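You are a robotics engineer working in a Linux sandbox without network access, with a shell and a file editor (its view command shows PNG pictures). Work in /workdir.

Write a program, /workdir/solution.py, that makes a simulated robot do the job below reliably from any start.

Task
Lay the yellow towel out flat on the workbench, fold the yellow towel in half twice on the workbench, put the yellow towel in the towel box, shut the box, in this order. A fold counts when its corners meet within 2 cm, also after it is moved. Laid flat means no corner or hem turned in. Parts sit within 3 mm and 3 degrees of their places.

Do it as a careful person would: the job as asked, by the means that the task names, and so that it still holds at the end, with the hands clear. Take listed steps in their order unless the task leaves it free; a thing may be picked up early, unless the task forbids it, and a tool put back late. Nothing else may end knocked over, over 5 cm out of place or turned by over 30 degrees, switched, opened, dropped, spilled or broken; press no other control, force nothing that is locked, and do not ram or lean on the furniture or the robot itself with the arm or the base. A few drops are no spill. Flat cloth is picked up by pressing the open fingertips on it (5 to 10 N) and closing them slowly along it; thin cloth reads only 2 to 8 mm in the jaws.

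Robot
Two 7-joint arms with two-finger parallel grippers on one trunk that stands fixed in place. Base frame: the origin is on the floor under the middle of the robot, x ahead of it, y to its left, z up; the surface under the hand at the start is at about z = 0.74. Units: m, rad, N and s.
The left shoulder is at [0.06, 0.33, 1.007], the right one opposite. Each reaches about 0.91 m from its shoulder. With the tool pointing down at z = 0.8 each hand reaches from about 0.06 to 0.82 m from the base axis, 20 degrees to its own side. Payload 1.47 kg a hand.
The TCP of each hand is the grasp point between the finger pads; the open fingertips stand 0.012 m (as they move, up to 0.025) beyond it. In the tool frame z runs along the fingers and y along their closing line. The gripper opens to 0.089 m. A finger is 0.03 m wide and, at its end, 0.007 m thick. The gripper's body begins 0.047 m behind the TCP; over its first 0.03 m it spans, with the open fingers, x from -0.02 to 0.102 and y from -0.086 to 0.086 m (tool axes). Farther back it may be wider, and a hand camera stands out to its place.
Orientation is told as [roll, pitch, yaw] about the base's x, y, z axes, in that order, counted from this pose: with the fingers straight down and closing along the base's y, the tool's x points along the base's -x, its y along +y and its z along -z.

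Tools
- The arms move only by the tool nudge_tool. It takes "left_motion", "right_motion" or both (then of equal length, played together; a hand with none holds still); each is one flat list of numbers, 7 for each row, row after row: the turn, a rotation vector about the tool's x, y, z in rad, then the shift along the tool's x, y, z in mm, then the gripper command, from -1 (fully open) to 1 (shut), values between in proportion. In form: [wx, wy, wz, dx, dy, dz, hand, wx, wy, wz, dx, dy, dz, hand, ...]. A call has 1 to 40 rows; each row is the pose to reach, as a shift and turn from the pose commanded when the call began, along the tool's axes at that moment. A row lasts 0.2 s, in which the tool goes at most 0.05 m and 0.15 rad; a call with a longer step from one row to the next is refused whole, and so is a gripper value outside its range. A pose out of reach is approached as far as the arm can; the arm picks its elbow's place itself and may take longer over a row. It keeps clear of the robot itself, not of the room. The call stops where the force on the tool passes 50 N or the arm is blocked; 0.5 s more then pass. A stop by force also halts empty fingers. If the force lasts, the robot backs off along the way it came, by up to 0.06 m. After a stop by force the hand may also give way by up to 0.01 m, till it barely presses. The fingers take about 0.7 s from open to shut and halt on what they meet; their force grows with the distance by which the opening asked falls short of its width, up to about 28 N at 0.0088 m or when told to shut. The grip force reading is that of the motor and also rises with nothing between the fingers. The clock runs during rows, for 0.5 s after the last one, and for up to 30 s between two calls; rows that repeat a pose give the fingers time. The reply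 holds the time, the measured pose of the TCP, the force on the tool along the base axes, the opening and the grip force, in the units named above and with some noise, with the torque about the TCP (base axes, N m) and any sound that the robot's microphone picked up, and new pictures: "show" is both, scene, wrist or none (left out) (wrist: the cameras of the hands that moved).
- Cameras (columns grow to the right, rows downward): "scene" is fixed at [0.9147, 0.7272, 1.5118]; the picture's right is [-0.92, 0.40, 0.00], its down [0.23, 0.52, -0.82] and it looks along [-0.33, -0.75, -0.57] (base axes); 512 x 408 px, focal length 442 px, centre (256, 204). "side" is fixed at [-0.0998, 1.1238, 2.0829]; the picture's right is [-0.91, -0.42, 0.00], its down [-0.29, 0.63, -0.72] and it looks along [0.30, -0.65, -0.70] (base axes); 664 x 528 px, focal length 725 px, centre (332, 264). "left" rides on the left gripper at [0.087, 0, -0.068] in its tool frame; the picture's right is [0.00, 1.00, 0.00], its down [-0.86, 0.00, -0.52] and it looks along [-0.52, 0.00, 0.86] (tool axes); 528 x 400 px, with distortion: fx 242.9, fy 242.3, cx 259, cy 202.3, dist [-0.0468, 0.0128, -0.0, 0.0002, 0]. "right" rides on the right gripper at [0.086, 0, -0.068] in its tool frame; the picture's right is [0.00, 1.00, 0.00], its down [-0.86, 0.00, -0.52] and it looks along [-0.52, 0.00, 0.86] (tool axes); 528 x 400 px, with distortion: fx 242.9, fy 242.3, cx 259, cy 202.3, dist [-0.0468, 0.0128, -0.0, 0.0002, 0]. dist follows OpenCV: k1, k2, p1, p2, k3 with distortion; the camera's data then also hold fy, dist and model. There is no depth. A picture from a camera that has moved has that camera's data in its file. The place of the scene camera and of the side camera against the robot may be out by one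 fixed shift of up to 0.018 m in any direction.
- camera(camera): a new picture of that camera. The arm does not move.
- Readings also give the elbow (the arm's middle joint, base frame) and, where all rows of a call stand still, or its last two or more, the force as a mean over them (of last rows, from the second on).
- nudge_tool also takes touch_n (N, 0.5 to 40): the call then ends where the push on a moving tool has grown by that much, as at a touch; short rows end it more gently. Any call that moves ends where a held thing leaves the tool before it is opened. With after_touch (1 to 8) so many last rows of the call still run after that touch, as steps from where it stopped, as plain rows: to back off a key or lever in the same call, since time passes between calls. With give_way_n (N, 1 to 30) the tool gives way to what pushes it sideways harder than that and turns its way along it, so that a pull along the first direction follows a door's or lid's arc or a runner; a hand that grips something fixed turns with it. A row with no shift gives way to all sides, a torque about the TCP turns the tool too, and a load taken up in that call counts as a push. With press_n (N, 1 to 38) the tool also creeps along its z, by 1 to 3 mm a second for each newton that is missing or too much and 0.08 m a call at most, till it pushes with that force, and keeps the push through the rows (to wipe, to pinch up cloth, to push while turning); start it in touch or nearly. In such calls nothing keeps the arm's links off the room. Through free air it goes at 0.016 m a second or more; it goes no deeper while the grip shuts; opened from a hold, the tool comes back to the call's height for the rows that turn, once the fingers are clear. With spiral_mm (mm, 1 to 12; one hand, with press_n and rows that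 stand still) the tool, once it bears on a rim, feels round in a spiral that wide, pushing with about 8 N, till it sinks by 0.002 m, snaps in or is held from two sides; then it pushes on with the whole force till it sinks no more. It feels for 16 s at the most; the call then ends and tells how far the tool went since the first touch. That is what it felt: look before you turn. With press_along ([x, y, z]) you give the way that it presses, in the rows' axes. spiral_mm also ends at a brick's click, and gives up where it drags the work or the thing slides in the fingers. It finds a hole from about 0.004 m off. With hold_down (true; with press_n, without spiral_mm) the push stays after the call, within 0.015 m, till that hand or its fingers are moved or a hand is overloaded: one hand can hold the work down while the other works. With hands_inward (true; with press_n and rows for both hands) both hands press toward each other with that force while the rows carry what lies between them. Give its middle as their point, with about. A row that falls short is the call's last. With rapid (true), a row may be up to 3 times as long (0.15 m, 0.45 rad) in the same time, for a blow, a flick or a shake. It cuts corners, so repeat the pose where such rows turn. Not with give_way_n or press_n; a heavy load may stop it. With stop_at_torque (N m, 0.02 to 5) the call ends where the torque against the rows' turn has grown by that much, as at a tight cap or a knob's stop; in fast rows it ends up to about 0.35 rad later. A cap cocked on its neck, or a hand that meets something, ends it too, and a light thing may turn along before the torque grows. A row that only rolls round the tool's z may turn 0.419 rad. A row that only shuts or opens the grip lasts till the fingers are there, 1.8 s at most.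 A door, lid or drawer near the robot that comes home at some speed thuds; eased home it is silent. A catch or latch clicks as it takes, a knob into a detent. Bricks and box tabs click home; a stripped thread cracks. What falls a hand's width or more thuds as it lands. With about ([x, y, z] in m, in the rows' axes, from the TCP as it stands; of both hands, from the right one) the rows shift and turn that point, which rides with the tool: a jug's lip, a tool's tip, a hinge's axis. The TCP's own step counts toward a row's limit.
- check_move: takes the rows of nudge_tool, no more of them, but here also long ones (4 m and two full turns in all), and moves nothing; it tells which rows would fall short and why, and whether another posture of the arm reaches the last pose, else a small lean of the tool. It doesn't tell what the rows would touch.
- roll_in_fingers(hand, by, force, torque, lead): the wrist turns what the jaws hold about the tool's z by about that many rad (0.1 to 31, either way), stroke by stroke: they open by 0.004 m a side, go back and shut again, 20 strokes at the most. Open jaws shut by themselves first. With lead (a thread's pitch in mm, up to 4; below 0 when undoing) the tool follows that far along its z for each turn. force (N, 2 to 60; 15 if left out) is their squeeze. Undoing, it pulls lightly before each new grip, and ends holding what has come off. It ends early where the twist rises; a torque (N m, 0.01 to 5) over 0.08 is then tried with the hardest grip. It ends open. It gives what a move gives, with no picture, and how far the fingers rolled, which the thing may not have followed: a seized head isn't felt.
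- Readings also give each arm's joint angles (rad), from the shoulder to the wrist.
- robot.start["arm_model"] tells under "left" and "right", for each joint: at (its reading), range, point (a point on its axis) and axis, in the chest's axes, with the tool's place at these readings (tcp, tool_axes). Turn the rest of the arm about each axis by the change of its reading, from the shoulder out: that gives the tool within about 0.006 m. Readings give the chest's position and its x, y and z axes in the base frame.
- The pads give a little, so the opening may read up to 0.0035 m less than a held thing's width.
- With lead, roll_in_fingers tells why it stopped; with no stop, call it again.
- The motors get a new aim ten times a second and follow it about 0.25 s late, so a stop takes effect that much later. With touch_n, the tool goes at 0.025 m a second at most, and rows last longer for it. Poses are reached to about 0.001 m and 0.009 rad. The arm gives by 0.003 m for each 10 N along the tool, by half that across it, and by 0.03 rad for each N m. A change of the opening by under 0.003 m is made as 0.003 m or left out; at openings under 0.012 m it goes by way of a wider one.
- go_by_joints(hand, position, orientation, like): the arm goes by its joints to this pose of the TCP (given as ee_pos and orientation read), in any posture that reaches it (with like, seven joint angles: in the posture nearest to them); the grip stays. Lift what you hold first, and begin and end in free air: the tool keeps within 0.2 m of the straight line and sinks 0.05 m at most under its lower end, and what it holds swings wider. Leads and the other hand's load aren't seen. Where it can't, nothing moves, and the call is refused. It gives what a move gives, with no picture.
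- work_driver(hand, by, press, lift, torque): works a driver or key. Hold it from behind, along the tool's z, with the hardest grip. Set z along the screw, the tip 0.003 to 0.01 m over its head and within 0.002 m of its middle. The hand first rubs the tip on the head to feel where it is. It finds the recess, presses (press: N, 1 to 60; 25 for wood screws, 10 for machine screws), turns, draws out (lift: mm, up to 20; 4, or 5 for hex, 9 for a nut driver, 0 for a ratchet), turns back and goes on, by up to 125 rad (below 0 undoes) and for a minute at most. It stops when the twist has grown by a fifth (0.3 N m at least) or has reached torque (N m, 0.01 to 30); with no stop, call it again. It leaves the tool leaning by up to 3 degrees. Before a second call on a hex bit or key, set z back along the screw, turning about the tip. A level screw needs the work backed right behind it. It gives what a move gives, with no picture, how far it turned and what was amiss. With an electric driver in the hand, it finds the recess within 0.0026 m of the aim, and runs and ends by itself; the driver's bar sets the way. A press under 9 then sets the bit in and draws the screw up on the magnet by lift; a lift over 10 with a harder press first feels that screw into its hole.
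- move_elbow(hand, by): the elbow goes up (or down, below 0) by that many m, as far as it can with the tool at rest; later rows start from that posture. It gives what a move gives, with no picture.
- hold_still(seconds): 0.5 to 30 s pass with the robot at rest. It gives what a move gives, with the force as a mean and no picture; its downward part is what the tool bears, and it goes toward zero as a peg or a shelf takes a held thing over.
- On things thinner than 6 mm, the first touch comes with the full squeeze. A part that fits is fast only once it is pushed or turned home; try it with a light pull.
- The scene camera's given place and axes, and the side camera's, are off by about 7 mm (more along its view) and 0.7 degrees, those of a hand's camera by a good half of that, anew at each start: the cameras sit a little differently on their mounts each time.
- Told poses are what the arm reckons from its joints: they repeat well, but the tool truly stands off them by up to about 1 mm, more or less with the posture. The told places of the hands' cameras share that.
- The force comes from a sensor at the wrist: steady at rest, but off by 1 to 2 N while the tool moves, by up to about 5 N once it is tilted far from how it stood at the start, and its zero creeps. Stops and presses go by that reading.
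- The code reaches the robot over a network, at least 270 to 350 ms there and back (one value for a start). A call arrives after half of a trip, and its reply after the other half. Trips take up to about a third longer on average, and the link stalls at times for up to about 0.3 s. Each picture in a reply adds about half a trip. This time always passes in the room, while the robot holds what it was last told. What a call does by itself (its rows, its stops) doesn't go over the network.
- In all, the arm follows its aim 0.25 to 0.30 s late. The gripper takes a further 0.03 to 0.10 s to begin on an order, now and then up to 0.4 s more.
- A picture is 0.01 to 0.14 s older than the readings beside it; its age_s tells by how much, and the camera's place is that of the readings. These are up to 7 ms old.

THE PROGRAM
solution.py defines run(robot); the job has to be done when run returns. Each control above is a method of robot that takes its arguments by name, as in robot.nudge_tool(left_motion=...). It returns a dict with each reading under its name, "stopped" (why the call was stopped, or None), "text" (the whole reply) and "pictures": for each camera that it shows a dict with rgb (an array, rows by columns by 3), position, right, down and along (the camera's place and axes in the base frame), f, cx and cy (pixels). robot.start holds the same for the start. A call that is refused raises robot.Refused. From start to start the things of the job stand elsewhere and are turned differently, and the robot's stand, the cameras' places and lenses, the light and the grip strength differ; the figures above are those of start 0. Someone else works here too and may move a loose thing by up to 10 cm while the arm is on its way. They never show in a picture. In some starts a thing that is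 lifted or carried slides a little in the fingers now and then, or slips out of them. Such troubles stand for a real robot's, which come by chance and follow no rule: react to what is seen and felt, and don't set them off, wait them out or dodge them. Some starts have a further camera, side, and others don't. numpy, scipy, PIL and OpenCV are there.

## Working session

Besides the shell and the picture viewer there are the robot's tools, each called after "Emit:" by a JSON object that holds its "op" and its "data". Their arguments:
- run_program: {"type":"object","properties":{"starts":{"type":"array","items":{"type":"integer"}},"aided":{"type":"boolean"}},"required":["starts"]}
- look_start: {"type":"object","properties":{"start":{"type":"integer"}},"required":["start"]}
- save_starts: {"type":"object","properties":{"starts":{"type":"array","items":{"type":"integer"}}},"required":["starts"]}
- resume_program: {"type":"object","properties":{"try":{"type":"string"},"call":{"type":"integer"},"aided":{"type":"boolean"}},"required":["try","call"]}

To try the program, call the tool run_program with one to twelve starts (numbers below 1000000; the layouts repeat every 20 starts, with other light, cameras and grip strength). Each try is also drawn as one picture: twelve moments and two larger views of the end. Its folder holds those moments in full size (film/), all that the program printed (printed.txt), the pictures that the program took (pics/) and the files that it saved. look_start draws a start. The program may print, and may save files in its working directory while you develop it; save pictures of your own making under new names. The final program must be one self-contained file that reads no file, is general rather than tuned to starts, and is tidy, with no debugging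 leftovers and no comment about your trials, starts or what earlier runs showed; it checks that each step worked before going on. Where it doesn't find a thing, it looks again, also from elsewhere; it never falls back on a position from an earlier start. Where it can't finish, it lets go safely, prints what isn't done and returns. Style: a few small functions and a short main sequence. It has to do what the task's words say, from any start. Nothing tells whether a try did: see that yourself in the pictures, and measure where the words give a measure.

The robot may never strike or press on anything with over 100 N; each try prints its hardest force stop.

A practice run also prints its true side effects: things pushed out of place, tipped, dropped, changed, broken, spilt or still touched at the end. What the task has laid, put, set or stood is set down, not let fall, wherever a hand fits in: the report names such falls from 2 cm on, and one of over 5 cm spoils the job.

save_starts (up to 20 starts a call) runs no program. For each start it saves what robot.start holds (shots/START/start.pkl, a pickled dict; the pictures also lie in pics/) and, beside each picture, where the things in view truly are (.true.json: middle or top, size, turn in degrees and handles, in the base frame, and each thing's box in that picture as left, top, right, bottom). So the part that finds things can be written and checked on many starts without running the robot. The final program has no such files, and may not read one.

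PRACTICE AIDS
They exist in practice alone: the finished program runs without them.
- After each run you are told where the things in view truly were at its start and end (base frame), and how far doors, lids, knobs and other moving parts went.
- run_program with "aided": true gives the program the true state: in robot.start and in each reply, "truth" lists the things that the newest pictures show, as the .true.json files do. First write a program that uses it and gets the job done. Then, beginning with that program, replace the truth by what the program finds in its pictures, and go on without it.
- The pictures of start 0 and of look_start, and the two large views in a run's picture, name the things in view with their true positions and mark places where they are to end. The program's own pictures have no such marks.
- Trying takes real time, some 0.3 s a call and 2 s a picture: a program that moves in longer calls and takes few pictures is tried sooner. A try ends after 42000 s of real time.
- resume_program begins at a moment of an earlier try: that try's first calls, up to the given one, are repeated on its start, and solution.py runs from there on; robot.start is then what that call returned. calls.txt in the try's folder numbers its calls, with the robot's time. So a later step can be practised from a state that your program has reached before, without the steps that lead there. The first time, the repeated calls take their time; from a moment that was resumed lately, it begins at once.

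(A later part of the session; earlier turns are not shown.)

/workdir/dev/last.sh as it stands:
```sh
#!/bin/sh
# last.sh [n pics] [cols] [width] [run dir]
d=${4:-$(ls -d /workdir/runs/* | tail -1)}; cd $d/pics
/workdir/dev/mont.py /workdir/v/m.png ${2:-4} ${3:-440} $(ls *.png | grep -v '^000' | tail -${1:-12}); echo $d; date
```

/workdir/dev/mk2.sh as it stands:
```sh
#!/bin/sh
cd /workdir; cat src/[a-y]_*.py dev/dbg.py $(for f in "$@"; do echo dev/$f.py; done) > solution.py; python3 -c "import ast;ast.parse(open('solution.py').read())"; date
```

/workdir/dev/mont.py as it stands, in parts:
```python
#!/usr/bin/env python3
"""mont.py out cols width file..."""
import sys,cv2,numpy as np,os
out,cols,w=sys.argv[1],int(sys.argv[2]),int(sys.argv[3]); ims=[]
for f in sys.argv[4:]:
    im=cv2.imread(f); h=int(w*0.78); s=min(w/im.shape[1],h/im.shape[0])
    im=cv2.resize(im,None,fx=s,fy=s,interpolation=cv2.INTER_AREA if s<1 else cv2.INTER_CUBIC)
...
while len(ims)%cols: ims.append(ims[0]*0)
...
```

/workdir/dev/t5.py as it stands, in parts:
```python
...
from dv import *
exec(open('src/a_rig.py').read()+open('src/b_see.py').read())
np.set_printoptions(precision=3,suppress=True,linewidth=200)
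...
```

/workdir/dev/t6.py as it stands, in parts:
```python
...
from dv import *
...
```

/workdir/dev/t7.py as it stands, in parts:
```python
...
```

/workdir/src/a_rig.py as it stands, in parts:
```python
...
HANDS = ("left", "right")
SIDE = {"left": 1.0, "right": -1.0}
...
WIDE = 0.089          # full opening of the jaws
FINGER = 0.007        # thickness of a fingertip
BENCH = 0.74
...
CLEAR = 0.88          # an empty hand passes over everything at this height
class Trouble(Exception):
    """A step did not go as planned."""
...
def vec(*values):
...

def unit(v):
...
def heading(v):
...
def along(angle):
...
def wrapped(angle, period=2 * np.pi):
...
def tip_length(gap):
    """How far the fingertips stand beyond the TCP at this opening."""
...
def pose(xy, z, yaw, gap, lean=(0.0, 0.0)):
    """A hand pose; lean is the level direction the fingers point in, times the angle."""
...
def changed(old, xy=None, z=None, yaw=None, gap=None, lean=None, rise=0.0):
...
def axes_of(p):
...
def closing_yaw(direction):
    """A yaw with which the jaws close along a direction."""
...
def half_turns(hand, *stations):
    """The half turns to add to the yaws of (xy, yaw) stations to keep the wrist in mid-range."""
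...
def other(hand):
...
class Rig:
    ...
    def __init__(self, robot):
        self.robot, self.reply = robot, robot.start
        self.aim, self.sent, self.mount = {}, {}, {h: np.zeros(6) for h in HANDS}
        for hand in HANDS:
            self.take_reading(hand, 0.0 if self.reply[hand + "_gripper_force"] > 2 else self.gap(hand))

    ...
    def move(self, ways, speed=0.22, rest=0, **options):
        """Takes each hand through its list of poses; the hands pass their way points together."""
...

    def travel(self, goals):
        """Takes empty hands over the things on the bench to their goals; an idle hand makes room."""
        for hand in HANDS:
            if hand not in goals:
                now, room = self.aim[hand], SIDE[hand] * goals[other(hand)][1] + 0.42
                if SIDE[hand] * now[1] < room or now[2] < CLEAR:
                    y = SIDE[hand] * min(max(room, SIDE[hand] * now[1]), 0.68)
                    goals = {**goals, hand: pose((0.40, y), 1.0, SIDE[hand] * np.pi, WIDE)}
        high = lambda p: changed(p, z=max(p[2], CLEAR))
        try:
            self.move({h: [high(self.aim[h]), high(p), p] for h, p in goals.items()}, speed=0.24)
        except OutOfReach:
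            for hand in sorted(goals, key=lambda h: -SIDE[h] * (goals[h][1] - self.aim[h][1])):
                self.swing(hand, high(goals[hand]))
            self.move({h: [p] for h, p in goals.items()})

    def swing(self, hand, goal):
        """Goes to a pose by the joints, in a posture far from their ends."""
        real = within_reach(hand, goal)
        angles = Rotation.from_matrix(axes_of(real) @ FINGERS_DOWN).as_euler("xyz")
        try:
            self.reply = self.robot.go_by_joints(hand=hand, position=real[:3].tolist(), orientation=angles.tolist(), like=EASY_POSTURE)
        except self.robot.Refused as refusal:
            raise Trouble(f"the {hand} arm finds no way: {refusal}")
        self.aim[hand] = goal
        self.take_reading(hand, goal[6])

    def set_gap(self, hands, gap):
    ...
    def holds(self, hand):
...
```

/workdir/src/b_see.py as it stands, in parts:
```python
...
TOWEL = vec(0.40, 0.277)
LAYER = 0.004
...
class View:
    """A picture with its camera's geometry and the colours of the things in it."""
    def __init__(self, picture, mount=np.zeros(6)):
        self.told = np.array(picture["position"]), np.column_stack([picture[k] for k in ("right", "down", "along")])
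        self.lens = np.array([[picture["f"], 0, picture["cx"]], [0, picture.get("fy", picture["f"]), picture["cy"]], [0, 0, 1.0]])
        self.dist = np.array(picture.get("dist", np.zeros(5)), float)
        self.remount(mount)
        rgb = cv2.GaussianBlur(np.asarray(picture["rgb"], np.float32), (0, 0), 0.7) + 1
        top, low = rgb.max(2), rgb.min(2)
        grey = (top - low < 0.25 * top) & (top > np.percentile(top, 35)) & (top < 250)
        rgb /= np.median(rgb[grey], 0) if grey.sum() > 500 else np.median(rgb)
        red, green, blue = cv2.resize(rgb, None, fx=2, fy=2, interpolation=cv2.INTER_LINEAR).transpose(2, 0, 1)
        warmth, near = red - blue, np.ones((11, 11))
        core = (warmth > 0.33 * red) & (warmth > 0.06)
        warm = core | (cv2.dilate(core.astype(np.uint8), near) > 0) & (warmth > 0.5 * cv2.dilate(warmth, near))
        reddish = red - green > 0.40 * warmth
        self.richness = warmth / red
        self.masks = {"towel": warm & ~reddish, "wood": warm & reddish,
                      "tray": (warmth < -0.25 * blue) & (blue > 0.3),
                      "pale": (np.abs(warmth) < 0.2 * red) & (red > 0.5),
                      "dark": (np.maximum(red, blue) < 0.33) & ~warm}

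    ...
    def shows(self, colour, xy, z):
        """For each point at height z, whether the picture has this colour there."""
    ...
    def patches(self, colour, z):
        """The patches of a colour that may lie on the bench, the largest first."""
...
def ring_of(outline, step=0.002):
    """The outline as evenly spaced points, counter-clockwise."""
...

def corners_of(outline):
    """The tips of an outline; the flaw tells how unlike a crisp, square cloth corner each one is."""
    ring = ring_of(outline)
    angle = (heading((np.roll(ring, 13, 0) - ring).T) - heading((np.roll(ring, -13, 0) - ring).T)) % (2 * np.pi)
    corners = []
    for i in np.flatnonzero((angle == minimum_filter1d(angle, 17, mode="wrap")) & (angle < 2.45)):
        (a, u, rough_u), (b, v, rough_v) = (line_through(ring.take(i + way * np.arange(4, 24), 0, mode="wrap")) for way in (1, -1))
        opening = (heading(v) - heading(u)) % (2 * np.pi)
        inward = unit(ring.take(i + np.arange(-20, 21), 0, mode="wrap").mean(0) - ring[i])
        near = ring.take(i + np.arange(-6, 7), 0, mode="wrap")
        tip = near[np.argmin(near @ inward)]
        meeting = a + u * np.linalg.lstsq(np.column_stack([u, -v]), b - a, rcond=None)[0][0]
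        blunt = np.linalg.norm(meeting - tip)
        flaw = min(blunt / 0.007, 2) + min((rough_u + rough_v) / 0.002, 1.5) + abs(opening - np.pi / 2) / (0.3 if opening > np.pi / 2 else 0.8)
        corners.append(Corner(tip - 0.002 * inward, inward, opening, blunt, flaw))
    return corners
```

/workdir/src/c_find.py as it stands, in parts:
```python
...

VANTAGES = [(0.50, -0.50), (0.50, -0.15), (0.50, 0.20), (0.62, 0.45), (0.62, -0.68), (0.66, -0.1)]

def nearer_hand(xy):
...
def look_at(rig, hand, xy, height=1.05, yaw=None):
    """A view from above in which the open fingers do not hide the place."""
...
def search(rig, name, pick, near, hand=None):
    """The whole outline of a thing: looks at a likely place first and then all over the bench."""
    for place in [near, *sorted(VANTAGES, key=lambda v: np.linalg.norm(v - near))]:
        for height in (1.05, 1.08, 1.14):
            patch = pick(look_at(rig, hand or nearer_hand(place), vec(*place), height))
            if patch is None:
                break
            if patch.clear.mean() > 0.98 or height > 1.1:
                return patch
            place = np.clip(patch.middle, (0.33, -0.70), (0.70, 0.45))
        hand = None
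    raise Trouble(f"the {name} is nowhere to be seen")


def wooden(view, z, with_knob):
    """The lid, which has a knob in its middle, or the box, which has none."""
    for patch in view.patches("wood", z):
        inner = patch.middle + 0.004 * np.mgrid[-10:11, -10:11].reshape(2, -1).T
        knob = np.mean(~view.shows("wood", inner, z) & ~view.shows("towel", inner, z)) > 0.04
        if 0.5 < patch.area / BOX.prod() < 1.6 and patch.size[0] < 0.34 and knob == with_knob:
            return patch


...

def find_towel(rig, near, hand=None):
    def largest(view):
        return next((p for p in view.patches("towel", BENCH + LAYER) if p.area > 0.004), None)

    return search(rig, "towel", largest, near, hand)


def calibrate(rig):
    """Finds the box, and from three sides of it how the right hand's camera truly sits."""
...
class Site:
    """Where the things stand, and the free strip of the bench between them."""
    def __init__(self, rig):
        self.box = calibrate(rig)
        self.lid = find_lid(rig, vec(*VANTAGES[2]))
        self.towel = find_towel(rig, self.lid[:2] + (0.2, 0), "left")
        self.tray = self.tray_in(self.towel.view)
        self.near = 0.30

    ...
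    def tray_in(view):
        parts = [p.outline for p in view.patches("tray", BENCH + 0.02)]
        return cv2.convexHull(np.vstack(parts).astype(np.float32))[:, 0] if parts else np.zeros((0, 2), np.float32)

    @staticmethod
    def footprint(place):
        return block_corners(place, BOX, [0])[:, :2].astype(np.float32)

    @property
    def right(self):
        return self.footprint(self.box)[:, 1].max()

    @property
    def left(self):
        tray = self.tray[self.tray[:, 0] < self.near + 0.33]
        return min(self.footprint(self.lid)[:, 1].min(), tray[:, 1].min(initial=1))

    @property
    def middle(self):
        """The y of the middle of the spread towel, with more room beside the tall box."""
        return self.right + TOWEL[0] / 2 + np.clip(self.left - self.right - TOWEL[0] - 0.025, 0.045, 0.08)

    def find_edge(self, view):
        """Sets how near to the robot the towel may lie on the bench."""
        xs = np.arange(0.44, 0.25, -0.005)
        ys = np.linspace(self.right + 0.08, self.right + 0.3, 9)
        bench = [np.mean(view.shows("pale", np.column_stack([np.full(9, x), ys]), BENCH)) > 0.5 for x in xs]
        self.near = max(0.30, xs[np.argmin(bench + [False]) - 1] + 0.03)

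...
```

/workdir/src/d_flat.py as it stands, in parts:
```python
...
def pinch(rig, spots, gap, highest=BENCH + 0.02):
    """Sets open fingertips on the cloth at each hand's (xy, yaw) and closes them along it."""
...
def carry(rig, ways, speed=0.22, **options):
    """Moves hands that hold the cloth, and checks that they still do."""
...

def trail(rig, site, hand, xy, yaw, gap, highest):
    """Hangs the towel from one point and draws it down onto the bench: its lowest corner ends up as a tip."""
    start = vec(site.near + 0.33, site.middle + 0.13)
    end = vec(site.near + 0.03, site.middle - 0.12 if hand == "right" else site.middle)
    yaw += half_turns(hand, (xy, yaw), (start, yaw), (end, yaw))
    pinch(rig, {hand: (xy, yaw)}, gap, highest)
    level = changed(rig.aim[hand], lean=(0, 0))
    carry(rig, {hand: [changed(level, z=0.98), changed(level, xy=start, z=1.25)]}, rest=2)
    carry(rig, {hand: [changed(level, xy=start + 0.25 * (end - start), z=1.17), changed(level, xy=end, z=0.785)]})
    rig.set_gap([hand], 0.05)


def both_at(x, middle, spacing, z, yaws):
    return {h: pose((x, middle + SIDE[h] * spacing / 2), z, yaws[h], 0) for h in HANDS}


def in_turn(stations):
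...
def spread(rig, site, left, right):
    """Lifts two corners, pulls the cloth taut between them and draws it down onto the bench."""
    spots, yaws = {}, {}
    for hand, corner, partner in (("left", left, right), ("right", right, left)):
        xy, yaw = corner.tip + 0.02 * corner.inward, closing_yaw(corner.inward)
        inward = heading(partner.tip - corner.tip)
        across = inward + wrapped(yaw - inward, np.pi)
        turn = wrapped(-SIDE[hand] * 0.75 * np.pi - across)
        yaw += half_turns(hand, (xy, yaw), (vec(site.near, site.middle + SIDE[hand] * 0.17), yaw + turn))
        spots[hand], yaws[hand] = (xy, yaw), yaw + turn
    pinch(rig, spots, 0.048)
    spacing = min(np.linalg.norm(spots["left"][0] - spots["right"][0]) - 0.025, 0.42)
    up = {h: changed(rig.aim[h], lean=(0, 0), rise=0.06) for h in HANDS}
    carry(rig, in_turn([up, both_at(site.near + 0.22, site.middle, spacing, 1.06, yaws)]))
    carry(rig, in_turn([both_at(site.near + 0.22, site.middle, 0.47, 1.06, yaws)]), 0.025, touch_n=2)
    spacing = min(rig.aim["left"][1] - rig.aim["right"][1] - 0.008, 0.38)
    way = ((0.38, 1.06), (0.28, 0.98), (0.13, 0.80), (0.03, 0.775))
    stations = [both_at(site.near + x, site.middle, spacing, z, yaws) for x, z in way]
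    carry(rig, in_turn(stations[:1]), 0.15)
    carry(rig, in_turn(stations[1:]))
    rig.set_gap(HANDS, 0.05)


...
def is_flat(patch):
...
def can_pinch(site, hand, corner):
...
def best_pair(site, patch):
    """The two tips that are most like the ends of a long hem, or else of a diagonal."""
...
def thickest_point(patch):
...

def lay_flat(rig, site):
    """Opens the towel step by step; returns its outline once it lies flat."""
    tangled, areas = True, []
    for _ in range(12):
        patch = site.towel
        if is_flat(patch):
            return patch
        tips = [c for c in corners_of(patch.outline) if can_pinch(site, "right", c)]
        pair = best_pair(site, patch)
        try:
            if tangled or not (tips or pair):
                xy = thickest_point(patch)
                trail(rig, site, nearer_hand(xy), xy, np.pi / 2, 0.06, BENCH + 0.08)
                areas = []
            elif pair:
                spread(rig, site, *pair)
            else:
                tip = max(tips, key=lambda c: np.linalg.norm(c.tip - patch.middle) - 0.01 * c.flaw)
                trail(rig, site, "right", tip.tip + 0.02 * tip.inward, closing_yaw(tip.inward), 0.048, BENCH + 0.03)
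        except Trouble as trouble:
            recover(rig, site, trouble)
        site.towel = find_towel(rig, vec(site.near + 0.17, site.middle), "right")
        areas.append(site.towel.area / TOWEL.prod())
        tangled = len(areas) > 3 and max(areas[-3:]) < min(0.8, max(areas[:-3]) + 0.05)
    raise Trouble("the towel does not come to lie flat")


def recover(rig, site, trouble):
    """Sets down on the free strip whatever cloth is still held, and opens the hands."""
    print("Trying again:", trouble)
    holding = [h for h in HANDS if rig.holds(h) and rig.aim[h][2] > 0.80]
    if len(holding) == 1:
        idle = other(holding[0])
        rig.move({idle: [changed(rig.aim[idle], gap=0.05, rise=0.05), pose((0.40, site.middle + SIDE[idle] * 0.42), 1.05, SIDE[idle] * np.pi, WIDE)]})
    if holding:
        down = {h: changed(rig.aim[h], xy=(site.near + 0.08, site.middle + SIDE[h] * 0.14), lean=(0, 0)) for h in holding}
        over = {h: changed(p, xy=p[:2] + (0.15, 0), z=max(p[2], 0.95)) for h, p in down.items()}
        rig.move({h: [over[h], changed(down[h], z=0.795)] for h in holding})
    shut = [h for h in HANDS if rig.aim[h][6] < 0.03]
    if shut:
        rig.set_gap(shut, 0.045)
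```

```bash
cd /workdir && python3 - <<'E'
import re
p='src/a_rig.py'; s=open(p).read()
s=s.replace('''        self.aim, self.sent, self.mount = {}, {}, {h: np.zeros(6) for h in HANDS}
''','''        self.aim, self.sent, self.mount = {}, {}, {h: np.zeros(6) for h in HANDS}
        self.aside = {"left": 0.62, "right": -0.43}
''')
old=s[s.index('    def travel(self, goals):'):s.index('    def swing(self')]
new='''    def parked(self, hand):
        return pose((0.38, self.aside[hand]), 1.02, SIDE[hand] * np.pi, WIDE)

    def travel(self, goals):
        """Takes empty hands over the things on the bench to their goals; a hand without one parks."""
        goals = {h: goals.get(h, self.parked(h)) for h in HANDS}
        goals = {h: p for h, p in goals.items() if np.abs(p - self.aim[h]).max() > 1e-4}
        if not goals:
            return
        high = lambda p: changed(p, z=max(p[2], CLEAR))
        try:
            self.move({h: [high(self.aim[h]), high(p), p] for h, p in goals.items()}, speed=0.24)
        except OutOfReach:
            for hand in sorted(goals, key=lambda h: -SIDE[h] * (goals[h][1] - self.aim[h][1])):
                self.swing(hand, high(goals[hand]))
            self.move({h: [p] for h, p in goals.items()})

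'''
s=s.replace(old,new)
open(p,'w').write(s)

p='src/b_see.py'; s=open(p).read()
s=s.replace('''        core = (warmth > 0.33 * red) & (warmth > 0.06)
        warm = core | (cv2.dilate(core.astype(np.uint8), near) > 0) & (warmth > 0.5 * cv2.dilate(warmth, near))
''','''        tinted = cv2.dilate(((warmth > 0.24 * red) & (warmth > 0.06)).astype(np.uint8), near) > 0
        warm = tinted & (warmth > np.minimum(0.33 * red, 0.5 * cv2.dilate(warmth, near)))
''')
s+='''

def rectangle_of(patch):
    """Where the hems of a rectangle that lies across the bench meet: near left, near right, far right, far left."""
    left = along(wrapped(patch.yaw - np.pi / 2, np.pi) + np.pi / 2)
    frame = np.array([(left[1], -left[0]), left])
    ring = (ring_of(patch.outline) - patch.middle) @ frame.T
    corners = []
    for signs in ((-1, 1), (-1, -1), (1, -1), (1, 1)):
        inset = patch.size[::-1] / 2 - ring * signs
        hems = [ring[(inset[:, k] < np.minimum(0.035, inset[:, 1 - k] - 0.012)) & (abs(inset[:, 1 - k] - 0.065) < 0.04)] for k in (0, 1)]
        if min(map(len, hems)) < 15:
            raise Trouble("the towel is not a rectangle")
        (a, u, _), (b, v, _) = map(line_through, hems)
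        corners.append(meeting_of(a, u, b, v))
    return patch.middle + np.array(corners) @ frame
'''
s=s.replace('''        meeting = a + u * np.linalg.lstsq(np.column_stack([u, -v]), b - a, rcond=None)[0][0]
        blunt = np.linalg.norm(meeting - tip)
''','''        blunt = np.linalg.norm(meeting_of(a, u, b, v) - tip)
''')
s=s.replace('''def corners_of(outline):''','''def meeting_of(a, u, b, v):
    return a + u * np.linalg.lstsq(np.column_stack([u, -v]), b - a, rcond=None)[0][0]


def corners_of(outline):''')
open(p,'w').write(s)

p='src/c_find.py'; s=open(p).read()
s=s.replace("VANTAGES = [(0.50, -0.50), (0.50, -0.15), (0.50, 0.20), (0.62, 0.45), (0.62, -0.68), (0.66, -0.1)]",
"VANTAGES = [(0.50, -0.48), (0.50, -0.15), (0.50, 0.20), (0.62, 0.42), (0.66, -0.42), (0.66, -0.08)]")
s=s.replace("place = np.clip(patch.middle, (0.33, -0.70), (0.70, 0.45))","place = np.clip(patch.middle + (0, 0.03), (0.33, -0.62), (0.70, 0.45))")
s=s.replace('''        knob = np.mean(~view.shows("wood", inner, z) & ~view.shows("towel", inner, z)) > 0.04
''','''        knob = 0.04 < np.mean(view.shows("pale", inner, z)) < 0.3
''')
s=s.replace('''def find_towel(rig, near, hand=None):
    def largest(view):
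        return next((p for p in view.patches("towel", BENCH + LAYER) if p.area > 0.004), None)
''','''def find_towel(rig, near, hand=None, layers=1):
    def largest(view):
        return next((p for p in view.patches("towel", BENCH + layers * LAYER) if p.area > 0.004), None)
''')
s=s.replace('''        self.box = calibrate(rig)
''','''        self.box = calibrate(rig)
        rig.aside["right"] = min(self.box[1], rig.aside["right"])
''')
open(p,'w').write(s)

p='src/d_flat.py'; s=open(p).read()
old=s[s.index('def trail('):s.index('def both_at')]
new='''def trail(rig, site, hand, xy, yaw, gap, highest):
    """Hangs the towel from one point and draws it down onto the bench; returns where it let go."""
    start, end = site.origin + np.array({"left": ((0.36, 0.14), (0.03, 0.06)), "right": ((0.31, 0.17), (0.03, -0.14))}[hand])
    yaw += half_turns(hand, (xy, yaw), (start, yaw), (end, yaw))
    pinch(rig, {hand: (xy, yaw)}, gap, highest)
    level = changed(rig.aim[hand], lean=(0, 0))
    carry(rig, {hand: [changed(level, z=0.98), changed(level, xy=start, z=1.24)]}, rest=2)
    carry(rig, {hand: [changed(level, xy=start, z=0.79 + np.linalg.norm(end - start)), changed(level, xy=end, z=0.785)]})
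    rig.set_gap([hand], 0.05)
    return end


'''
s=s.replace(old,new)
s=s.replace("spacing = min(np.linalg.norm(spots[\"left\"][0] - spots[\"right\"][0]) - 0.025, 0.42)","spacing = min(np.linalg.norm(spots[\"left\"][0] - spots[\"right\"][0]) - 0.025, 0.38)")
s=s.replace("both_at(site.near + 0.22, site.middle, 0.47, 1.06, yaws)","both_at(site.near + 0.22, site.middle, 0.40, 1.06, yaws)")
old=s[s.index('def lay_flat('):s.index('def recover')]
new='''def lay_flat(rig, site):
    """Opens the towel step by step; returns its outline once it lies flat."""
    tangled, areas, released = True, [], site.origin
    for _ in range(14):
        patch = site.towel
        if is_flat(patch):
            return patch
        tips = [c for c in corners_of(patch.outline) if can_pinch(site, "right", c)]
        pair = best_pair(site, patch)
        try:
            if tangled or not (tips or pair):
                xy = thickest_point(patch)
                released, areas = trail(rig, site, nearer_hand(xy), xy, np.pi / 2, 0.06, BENCH + 0.08), []
            elif pair:
                spread(rig, site, *pair)
            else:
                tip = max(tips, key=lambda c: np.linalg.norm(c.tip - released) - 0.015 * c.flaw)
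                released = trail(rig, site, "right", tip.tip + 0.02 * tip.inward, closing_yaw(tip.inward), 0.048, BENCH + 0.03)
        except Trouble as trouble:
            recover(rig, site, trouble)
        site.towel = find_towel(rig, site.origin + (0.17, 0), "right")
        areas.append(site.towel.area / TOWEL.prod())
        tangled = len(areas) > 4 and max(areas[-3:]) < min(0.8, max(areas[:-3]) + 0.05)
    raise Trouble("the towel does not come to lie flat")


'''
s=s.replace(old,new)
old=s[s.index('def recover'):]
new='''def recover(rig, site, trouble):
    """Sets down on the free strip whatever cloth is still held, and opens the hands."""
    print("Trying again:", trouble)
    holding = [h for h in HANDS if rig.holds(h) and rig.aim[h][2] > 0.80]
    if len(holding) == 1:
        idle = other(holding[0])
        rig.move({idle: [changed(rig.aim[idle], gap=0.05, rise=0.05), rig.parked(idle)]})
    if holding:
        down = {h: changed(rig.aim[h], xy=site.origin + (0.06, SIDE[h] * 0.14), lean=(0, 0)) for h in holding}
        over = {h: changed(p, xy=p[:2] + (0.2, 0), z=max(p[2], 0.95)) for h, p in down.items()}
        rig.move({h: [over[h], changed(down[h], z=0.79)] for h in holding})
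    shut = [h for h in HANDS if rig.aim[h][6] < 0.03]
    if shut:
        rig.set_gap(shut, 0.045)
'''
s=s.replace(old,new)
open(p,'w').write(s)

p='src/c_find.py'; s=open(p).read()
s=s.replace('''    def find_edge(self''','''    @property
    def origin(self):
        """The middle of the spread towel's near hem."""
        return vec(self.near, self.middle)

    def find_edge(self''')
open(p,'w').write(s)
E
cat > src/e_fold.py <<'E'


# ---------------------------------------------------------------- folding

def check_folded(rig, near, size, layers):
    """The corners of the folded towel, if it has the size it should have."""
    patch = find_towel(rig, near, "right", layers)
    if (patch.size > size + 0.03).any() or (patch.size < size - 0.02).any() or patch.area < 0.88 * patch.size.prod():
        raise Trouble("the layers of the fold do not meet")
    return rectangle_of(patch)


def fold_lengthwise(rig, site, quad):
    """Lifts the middles of the short hems and draws the hanging halves down, one on the other."""
    across = unit(quad[0] + quad[3] - quad[1] - quad[2])
    ahead = vec(across[1], -across[0])
    way = 1.0 if (quad[2] - quad[1]) @ across > 0 else -1.0
    spots = {h: ((a + b) / 2 - SIDE[h] * 0.022 * across + way * 0.005 * ahead, heading(ahead) + SIDE[h] * np.pi / 2)
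             for h, a, b in (("left", quad[0], quad[3]), ("right", quad[1], quad[2]))}
    pinch(rig, spots, 0.04)
    spacing = np.linalg.norm(spots["left"][0] - spots["right"][0])
    yaws = {h: SIDE[h] * np.pi / 2 for h in HANDS}
    x = site.near + 0.14 - 0.02 * (way - 1)
    stations = [both_at(x + way * dx, site.middle, spacing, z, yaws) for dx, z in ((0.14, 0.93), (0.09, 0.89), (0.0, 0.795), (-0.07, 0.775))]
    carry(rig, in_turn([{h: changed(rig.aim[h], z=0.82) for h in HANDS}, stations[0]]), 0.15, rest=2)
    carry(rig, in_turn(stations[1:]), 0.15)
    rig.set_gap(HANDS, 0.06)
    return check_folded(rig, vec(x, site.middle), TOWEL * (1, 0.5), 2)


def edge_pinch(rig, edge, inward, depth, layers):
    """The inner finger pins the layers while the outer one scoops them up from the bench."""
    pin = vec(*(edge + depth * inward), BENCH + layers * LAYER - 0.0007)
    yaw = -np.pi + wrapped(closing_yaw(inward), np.pi)

    def at(gap):
        tilt = min(0.48, np.arcsin((pin[2] - BENCH - 0.001) / (gap + FINGER)))
        p = pose((0, 0), 0, yaw, gap, inward * tilt)
        p[:3] = pin - vec(*(inward * np.cos(tilt)), np.sin(tilt)) * gap / 2 - axes_of(p)[:, 2] * tip_length(gap)
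        return p

    closing = [at(gap) for gap in np.linspace(depth + 0.004 + 0.002 * layers, 0.012 + 0.003 * layers, 8)]
    rig.travel({"right": changed(closing[0], rise=0.014)})
    rig.move({"right": closing[:1]}, speed=0.03, rest=1)
    rig.play({"right": closing[1:] + [changed(closing[-1], gap=0)]})
    if not rig.holds("right"):
        raise Trouble("the fingers found no cloth")
    return changed(rig.aim["right"], lean=(0, 0))


def fold_across(rig, quad, hems):
    """Turns the right end of the folded strip over onto its left end; hems tells on which side its corners lie."""
    left, right = (quad[3], quad[2]) if hems > 0 else (quad[0], quad[1])
    across = unit(left - right)
    to_middle = -hems * 0.068 * vec(across[1], -across[0])
    depth = 0.048
    start = edge_pinch(rig, right + to_middle, across, depth, 2)
    end = changed(start, xy=left + to_middle - (depth - 0.005) * across, z=0.785)
    arc = ((0.06, 0.035), (0.42, 0.135), (0.6, 0.135), (0.97, 0.03), (1, 0))
    carry(rig, {"right": [changed(start + (end - start) * share, rise=rise) for share, rise in arc]}, 0.15)
    rig.set_gap(["right"], 0.05)
    rig.move({"right": [changed(end, xy=end[:2] + 0.055 * across, rise=-0.003, gap=0.05)]}, speed=0.06)
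    return check_folded(rig, left + to_middle - 0.1 * across, TOWEL / 2, 4)


def stow(rig, site, quad):
    """Carries the packet by its last fold and draws it over the box's far rim, which combs its layers together."""
    across = unit(quad[0] + quad[3] - quad[1] - quad[2])
    held = edge_pinch(rig, (quad[1] + quad[2]) / 2, across, 0.042, 4)
    carry(rig, {"right": [changed(held, xy=held[:2] + shift * across, z=z) for shift, z in ((0.02, 0.815), (0.12, 0.94), (0.12, 1.02))]}, 0.15)
    ahead, yaw = along(site.box[2]), site.box[2] - 1.5 * np.pi
    way = [pose(site.box[:2] + x * ahead, z, yaw, 0) for x, z in ((0.17, 1.02), (0.17, 0.965), (0.10, 0.93), (0.04, 0.895), (0.0, 0.85), (-0.068, 0.795))]
    carry(rig, {"right": way[:1]}, 0.18, rest=2)
    carry(rig, {"right": way[1:]}, 0.1)
    rig.set_gap(["right"], 0.04)
E
cat > dev/dbg.py <<'E'

import time
np.set_printoptions(precision=4, suppress=True, linewidth=200)
_log = open('log.txt', 'w', buffering=1); _print = print
def print(*a): _print(*a, file=_log)
_Rig = Rig
class Rig(_Rig):
    def __init__(s, robot):
        s.truth = {}; s.t0 = time.time(); s.note(robot.start); s.elbow = 0
        _Rig.__init__(s, robot)
    def note(s, r):
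        for t in r.get('truth') or []: s.truth[t['name']] = t
    def play(s, paths, **kw):
        try: return _Rig.play(s, paths, **kw)
        finally:
            s.elbow = min(s.elbow, s.reply['right_elbow'][1])
            extra = [l for l in s.reply['text'].split('\n') if not l.startswith(('time_s', 'left_', 'right_', 'chest')) and 'joints allow' not in l and 'as much as was asked' not in l]
            if extra: print('   !!', s.reply['time_s'], ' | '.join(extra)); s.say('after')
    def swing(s, hand, goal):
        print('   swing', hand, goal); _Rig.swing(s, hand, goal); s.say('swung', [hand])
    def look(s, cam):
        r = s.robot.camera(camera=cam); s.note(r); return View(r['pictures'][cam], s.mount.get(cam, np.zeros(6)))
    def say(s, tag, hands=HANDS):
        r = s.reply; f = lambda v, n=3: str(np.round(v, n).tolist()).replace(' ', '')
        print(f"[{tag}] t={r['time_s']} wall={time.time()-s.t0:.0f} elb={s.elbow:.2f}", *[f"| {h[0]} {f(r[h+'_ee_pos'])} w={r[h+'_grip_width']} j={f(r[h+'_joint angles'],1)}" for h in hands])
    def towel(s, cam=None):
        if cam: s.look(cam)
        t = s.truth.get('yellow towel')
        if not t: return
        C = np.array(t['own_corners'])
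        print('    true', str(t['own_corners']).replace(' ', ''), 'top', t['top_z'], 'open', t['lies_open'], 'd01,23|12,30|02,13', [round(1000 * np.linalg.norm(C[a] - C[b])) for a, b in ((0, 1), (2, 3), (1, 2), (3, 0), (0, 2), (1, 3))]); return t
A = vec; PI = np.pi
def _wrap(name, after):
    f = globals().get(name)
    if f is None: return
    def g(*a, **k):
        r = f(*a, **k); after(r, *a, **k); return r
    globals()[name] = g
def _before(name, before):
    f = globals().get(name)
    if f is None: return
    def g(*a, **k):
        before(*a, **k); return f(*a, **k)
    globals()[name] = g
_wrap('find_towel', lambda p, rig, *a: (rig.say('towel', []), print(f'    seen a={p.area/TOWEL.prod():.3f} size={p.size} mid={p.middle} clear={p.clear.mean():.2f}', *[f'({c.tip[0]:.3f},{c.tip[1]:.3f})f{c.flaw:.1f}' for c in corners_of(p.outline)]), rig.towel()))
_wrap('find_block', lambda p, rig, near, top, lid, *a: print('    lid' if lid else '    box', p, 'true', {k: v for k, v in rig.truth.get('towel box lid' if lid else 'towel box', {}).items() if k in ('centre', 'top', 'yaw', 'tilt')}))
_wrap('fit_mount', lambda r, *a: print('    mount', *r))
_wrap('rectangle_of', lambda r, *a: print('    quad', str(np.round(r, 3).tolist()).replace(' ', '')))
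_wrap('pinch', lambda r, rig, spots, *a: rig.say('pinched', list(spots)))
_wrap('edge_pinch', lambda r, rig, *a, **k: rig.say('edge pinched', ['right']))
_wrap('carry', lambda r, rig, ways, *a, **k: rig.say('carried' + (' taut' if r else ''), list(ways)))
_before('recover', lambda rig, *a: rig.say('RECOVER'))
for _n in ('trail', 'spread', 'fold_lengthwise', 'fold_across', 'stow', 'shift_lid', 'shut_box'): _before(_n, lambda *a, _n=_n, **k: print('==', _n))
E
cat > dev/g1.py <<'E'
def run(robot):
    rig = Rig(robot); site = Site.__new__(Site); site.box = A(0.417, -0.535, 0); rig.aside['right'] = -0.535
    quad = check_folded(rig, A(0.43, -0.06), TOWEL / 2, 4)
    _carry = carry
    def c2(rig, ways, *a, **k):
        for p in ways['right']: _carry(rig, {'right': [p]}, *a, **k); rig.towel('right')
    globals()['carry'] = c2
    stow(rig, site, quad); rig.towel('right')
    look_at(rig, 'right', site.box[:2], 0.97, -1.5 * PI); rig.towel(); look_at(rig, 'right', site.box[:2], 0.97, -PI)
E
dev/mk2.sh g1; python3 dev/t7.py runs/013_start11/pics/003_right.png; python3 dev/t6.py | cut -c1-200
```

```text
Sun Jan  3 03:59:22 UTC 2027
runs/013_start11/pics/003_right.png [ 0.427 -0.434] 1.0099807730884212 [0.259 0.188] 1.0 0.0
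0 [(array([0.757, 0.194]), 0.036)] lid (array([-0.003, -0.001]), np.float64(1.0), np.float64(1.0)) box (array([ 0.465, -0.577]), np.float64(0.72)) tray 32
1 [(array([0.721, 0.243]), 0.039)] lid (array([-0.001, -0.002]), np.float64(1.0), np.float64(0.67)) box None tray 90
2 [(array([0.675, 0.253]), 0.035)] lid (array([-0.003,  0.004]), np.float64(1.0), np.float64(0.75)) box (array([ 0.44 , -0.459]), np.float64(0.63)) tray 26
3 [(array([0.695, 0.247]), 0.036)] lid (array([0.006, 0.002]), np.float64(1.0), np.float64(1.0)) box (array([ 0.461, -0.523]), np.float64(0.71)) tray 33
4 [(array([0.728, 0.14 ]), 0.037)] lid (array([-0.004,  0.003]), np.float64(1.0), np.float64(0.93)) box (array([ 0.459, -0.558]), np.float64(0.66)) tray 37
5 [(array([0.744, 0.281]), 0.034)] lid (array([-0.001, -0.   ]), np.float64(1.0), np.float64(0.91)) box (array([ 0.461, -0.426]), np.float64(0.77)) tray 28
6 [(array([0.771, 0.257]), 0.04)] lid (array([ 0.002, -0.   ]), np.float64(1.0), np.float64(0.71)) box (array([ 0.48 , -0.458]), np.float64(0.53)) tray 31
7 [(array([0.727, 0.305]), 0.036)] lid (array([-0.001,  0.006]), np.float64(1.0), np.float64(1.0)) box (array([ 0.465, -0.471]), np.float64(0.55)) tray 26
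8 [(array([0.675, 0.228]), 0.036)] lid (array([-0.001, -0.002]), np.float64(1.0), np.float64(1.0)) box (array([ 0.441, -0.451]), np.float64(0.56)) tray 22
9 [(array([0.59 , 0.189]), 0.035)] lid (array([0.003, 0.003]), np.float64(1.0), np.float64(0.65)) box None tray 33
10 [(array([0.736, 0.155]), 0.039)] lid (array([0.001, 0.002]), np.float64(1.0), np.float64(1.0)) box (array([ 0.502, -0.515]), np.float64(0.78)) tray 29
11 [(array([0.625, 0.363]), 0.037)] lid (array([-0.004,  0.002]), np.float64(1.0), np.float64(0.95)) box (array([ 0.414, -0.419]), np.float64(0.75)) tray 21
12 [(array([0.76 , 0.265]), 0.034)] lid (array([0.006, 0.006]), np.float64(1.0), np.float64(1.0)) box (array([ 0.518, -0.464]), np.float64(0.88)) tray 38
13 [(array([0.724, 0.229]), 0.039)] lid (array([-0.003,  0.002]), np.float64(1.0), np.float64(1.0)) box (array([ 0.443, -0.445]), np.float64(0.62)) tray 29
14 [(array([0.618, 0.135]), 0.036)] lid (array([-0.001,  0.   ]), np.float64(1.0), np.float64(0.66)) box (array([ 0.462, -0.565]), np.float64(0.66)) tray 23
15 [(array([0.676, 0.326]), 0.032)] lid (array([-0.001,  0.003]), np.float64(1.0), np.float64(1.0)) box (array([ 0.512, -0.467]), np.float64(0.84)) tray 36
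16 [(array([0.727, 0.217]), 0.035)] lid (array([-0.008,  0.001]), np.float64(1.0), np.float64(1.0)) box (array([ 0.418, -0.523]), np.float64(0.79)) tray 32
17 [(array([0.728, 0.121]), 0.036)] lid (array([-0.003, -0.   ]), np.float64(1.0), np.float64(1.0)) box (array([ 0.463, -0.623]), np.float64(0.76)) tray 32
18 [(array([0.705, 0.122]), 0.036)] lid (array([-0.004, -0.004]), np.float64(1.0), np.float64(1.0)) box (array([ 0.487, -0.564]), np.float64(0.52)) tray 30
19 [(array([0.657, 0.242]), 0.036)] lid (array([ 0.002, -0.   ]), np.float64(1.0), np.float64(0.74)) box None tray 24
```

Emit:
{"op": "resume_program", "data": {"try": "011_start9", "call": 110, "aided": true}}

```text
start 9: the program ran to its end; ended at 243 s after 29 calls; force stops 0; side effects: none; picture: runs/014_start9/film.png
truly, at the start (base frame, m): yellow towel middle [0.571, 0.186, 0.762], its own corners [[0.602, 0.134, 0.76], [0.67, 0.261, 0.796], [0.468, 0.267, 0.776], [0.481, 0.088, 0.747]], 33% lying open; workbench top [0.597, -0.195, 0.74], turned -90.0 degrees; towel box top [0.417, -0.535, 0.745], turned -90.0 degrees; towel box lid middle [0.344, 0.198, 0.757], turned 0.0 degrees; drip tray middle [0.571, 0.183, 0.754], turned -86.0 degrees; towel box middle [0.417, -0.535, 0.767], turned -90.0 degrees
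truly, at the end (base frame, m): yellow towel middle [0.412, -0.531, 0.759], its own corners [[0.526, -0.587, 0.762], [0.502, -0.6, 0.77], [0.51, -0.588, 0.749], [0.51, -0.579, 0.754]], 28% lying open; workbench top [0.597, -0.195, 0.74], turned -90.0 degrees; towel box top [0.417, -0.535, 0.745], turned -90.0 degrees; towel box lid middle [0.344, 0.198, 0.757], turned 0.0 degrees; towel box middle [0.417, -0.535, 0.767], turned -90.0 degrees
```

```bash
cd /workdir && ls runs/014_start9; cat runs/014_start9/log.txt | cut -c1-230; dev/last.sh 12 4 440
```

```text
calls.txt
film
film.png
log.txt
pics
printed.txt
solution.py
[towel] t=204.1 wall=6 elb=-0.40
    seen a=0.259 size=[0.2182 0.1479] mid=[ 0.4304 -0.0577] clear=1.00 (0.490,0.054)f1.1 (0.353,0.029)f0.7 (0.361,-0.155)f1.4 (0.504,-0.164)f1.2
    true [[0.489,0.051,0.758],[0.489,0.026,0.766],[0.487,0.026,0.745],[0.496,0.021,0.746]] top 0.775 open 0.28 d01,23|12,30|02,13 [26, 10, 21, 33, 28, 22]
    quad [[0.357,0.026],[0.36,-0.163],[0.51,-0.163],[0.498,0.055]]
== stow
[edge pinched] t=212.2 wall=42 elb=-0.57 | r [0.434,-0.143,0.774] w=0.0128 j=[-1.2,1.2,1.3,2.4,-1.2,0.7,0.9]
[carried] t=214.5 wall=57 elb=-0.57 | r [0.433,-0.124,0.815] w=0.0104 j=[-0.9,0.9,1.5,2.3,-1.1,1.1,1.2]
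    true [[0.487,0.044,0.758],[0.488,0.02,0.766],[0.486,0.02,0.745],[0.495,0.015,0.746]] top 0.825 open 0.23 d01,23|12,30|02,13 [25, 10, 21, 32, 27, 22]
[carried] t=217.1 wall=73 elb=-0.57 | r [0.429,-0.024,0.94] w=0.0104 j=[-0.6,0.8,1.6,2.0,-0.8,1.3,1.2]
    true [[0.478,0.006,0.743],[0.487,-0.001,0.771],[0.473,-0.015,0.743],[0.481,-0.02,0.75]] top 0.948 open 0.09 d01,23|12,30|02,13 [30, 12, 34, 27, 22, 29]
[carried] t=219.1 wall=84 elb=-0.57 | r [0.429,-0.024,1.021] w=0.0104 j=[-0.7,0.7,1.8,1.8,-0.7,1.5,1.2]
    true [[0.479,-0.009,0.818],[0.487,-0.002,0.851],[0.469,-0.031,0.817],[0.476,-0.031,0.826]] top 1.028 open 0.09 d01,23|12,30|02,13 [35, 11, 48, 24, 24, 40]
[carried] t=223.9 wall=116 elb=-0.57 | r [0.589,-0.535,1.019] w=0.01 j=[-1.3,0.8,1.4,1.4,-0.8,1.6,1.7]
    true [[0.603,-0.585,0.815],[0.608,-0.597,0.848],[0.57,-0.578,0.813],[0.579,-0.572,0.821]] top 1.026 open 0.08 d01,23|12,30|02,13 [35, 13, 55, 28, 34, 47]
[carried] t=225.8 wall=129 elb=-0.57 | r [0.589,-0.535,0.964] w=0.01 j=[-1.3,0.8,1.4,1.6,-0.8,1.5,1.7]
    true [[0.602,-0.586,0.76],[0.607,-0.597,0.793],[0.573,-0.578,0.758],[0.576,-0.573,0.767]] top 0.971 open 0.08 d01,23|12,30|02,13 [35, 11, 52, 30, 30, 47]
[carried] t=227.9 wall=143 elb=-0.57 | r [0.519,-0.534,0.929] w=0.01 j=[-1.7,0.8,1.6,1.9,-0.9,1.3,1.7]
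    true [[0.592,-0.584,0.743],[0.584,-0.598,0.769],[0.549,-0.579,0.743],[0.554,-0.573,0.743]] top 0.936 open 0.13 d01,23|12,30|02,13 [31, 8, 48, 40, 43, 47]
[carried] t=230.1 wall=161 elb=-0.57 | r [0.459,-0.535,0.894] w=0.01 j=[-1.9,0.8,1.7,2.2,-0.9,1.3,1.8]
    true [[0.589,-0.585,0.756],[0.584,-0.6,0.791],[0.563,-0.58,0.748],[0.566,-0.574,0.755]] top 0.901 open 0.2 d01,23|12,30|02,13 [38, 10, 52, 26, 28, 48]
[carried] t=232.2 wall=180 elb=-0.57 | r [0.419,-0.536,0.849] w=0.01 j=[-2.0,0.9,1.6,2.3,-1.0,1.2,1.8]
    true [[0.534,-0.592,0.779],[0.527,-0.602,0.77],[0.533,-0.589,0.75],[0.533,-0.58,0.755]] top 0.856 open 0.18 d01,23|12,30|02,13 [15, 10, 25, 27, 29, 27]
[carried] t=234.6 wall=210 elb=-0.57 | r [0.35,-0.535,0.795] w=0.01 j=[-2.2,0.9,1.6,2.6,-1.2,1.0,1.8]
    true [[0.526,-0.587,0.762],[0.503,-0.6,0.77],[0.51,-0.588,0.749],[0.51,-0.579,0.754]] top 0.801 open 0.25 d01,23|12,30|02,13 [28, 10, 25, 20, 21, 27]
    true [[0.526,-0.587,0.762],[0.503,-0.6,0.77],[0.51,-0.588,0.749],[0.51,-0.579,0.754]] top 0.796 open 0.26 d01,23|12,30|02,13 [28, 10, 25, 20, 21, 27]
    true [[0.526,-0.587,0.762],[0.502,-0.6,0.77],[0.51,-0.588,0.749],[0.51,-0.579,0.754]] top 0.793 open 0.28 d01,23|12,30|02,13 [28, 10, 25, 20, 21, 28]
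/workdir/runs/014_start9
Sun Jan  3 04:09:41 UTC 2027
```

View /workdir/v/m.png

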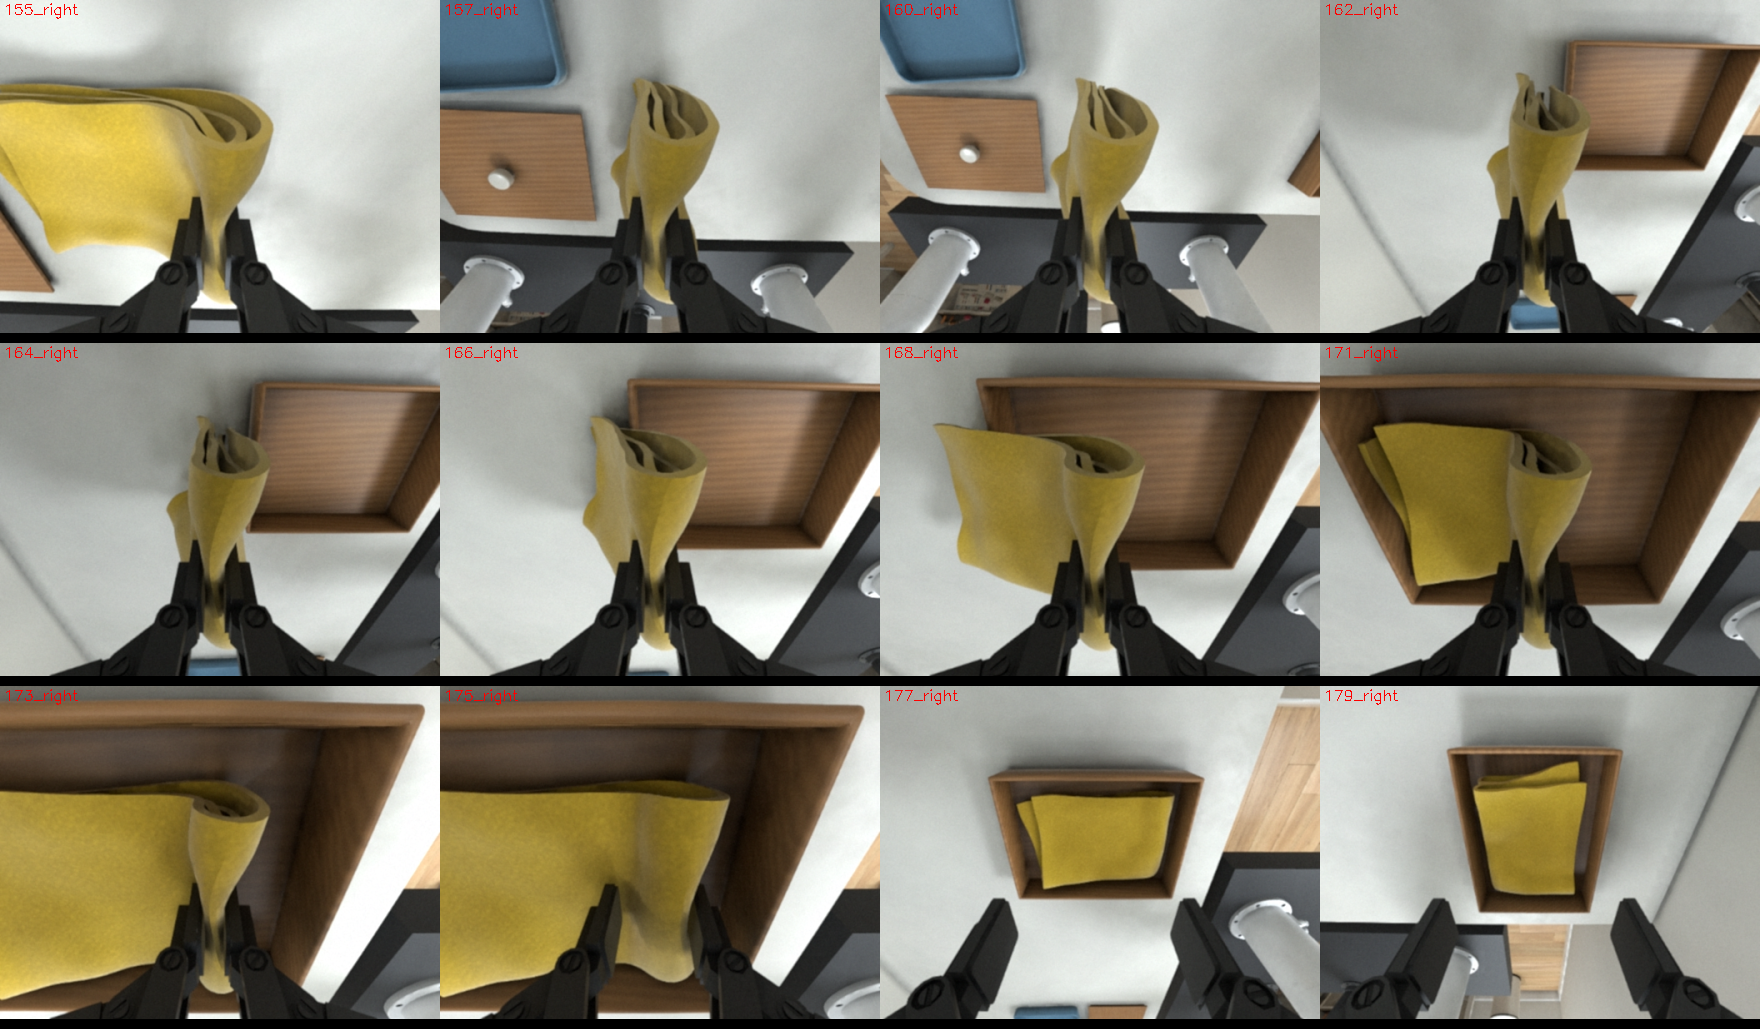

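```bash
cd /workdir; tail -12 runs/012_start9/printed.txt | cut -c1-250; dev/last.sh 8 4 440 runs/012_start9
```

```text
[plate] t=239.0 wall=190 
    r [0.3427, 0.1974, 0.7721] F[-0.6, -0.7, 2.0] w=0.0604 gf=0.1 j=[0.4, 0.9, 0.9, 1.6, -0.9, 1.0, 1.6]
[knob] t=241.5 wall=193 
    r [0.3423, 0.1975, 0.7786] F[-0.2, -0.1, 0.0] w=0.0296 gf=24.6 j=[0.4, 0.9, 0.9, 1.6, -0.8, 1.0, 1.6]
[lifted] t=244.2 wall=198 
    r [0.3429, 0.197, 0.8535] F[0.0, 0.1, -1.7] w=0.0296 gf=25.3 j=[0.3, 0.8, 1.0, 1.6, -0.8, 1.2, 1.5]
{'name': 'towel box lid', 'centre': [0.344, 0.197, 0.832], 'size': [0.19, 0.25, 0.034], 'yaw': 0.0, 'tilt': 0, 'foot_top_z': [0.815, 0.849]}
{'name': 'towel box lid', 'centre': [0.417, -0.532, 0.829], 'size': [0.19, 0.25, 0.034], 'yaw': 89.0, 'tilt': 0, 'foot_top_z': [0.812, 0.847]}
[seated] t=253.2 wall=212 
    r [0.4174, -0.5346, 0.8302] F[-0.2, -0.1, -1.7] w=0.0296 gf=24.8 j=[-2.0, 1.2, 1.7, 2.3, -1.2, 1.4, -1.2]
{'name': 'towel box lid', 'centre': [0.417, -0.531, 0.809], 'size': [0.19, 0.25, 0.034], 'yaw': 89.0, 'tilt': 2, 'foot_top_z': [0.788, 0.83]}
{'name': 'towel box lid', 'centre': [0.417, -0.532, 0.809], 'size': [0.19, 0.25, 0.034], 'yaw': 89.0, 'tilt': 2, 'foot_top_z': [0.788, 0.829]} {'name': 'towel box', 'centre': [0.417, -0.535, 0.767], 'size': [0.19, 0.25, 0.055], 'yaw': -90.0, 'tilt': 
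runs/012_start9
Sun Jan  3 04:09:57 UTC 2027
```

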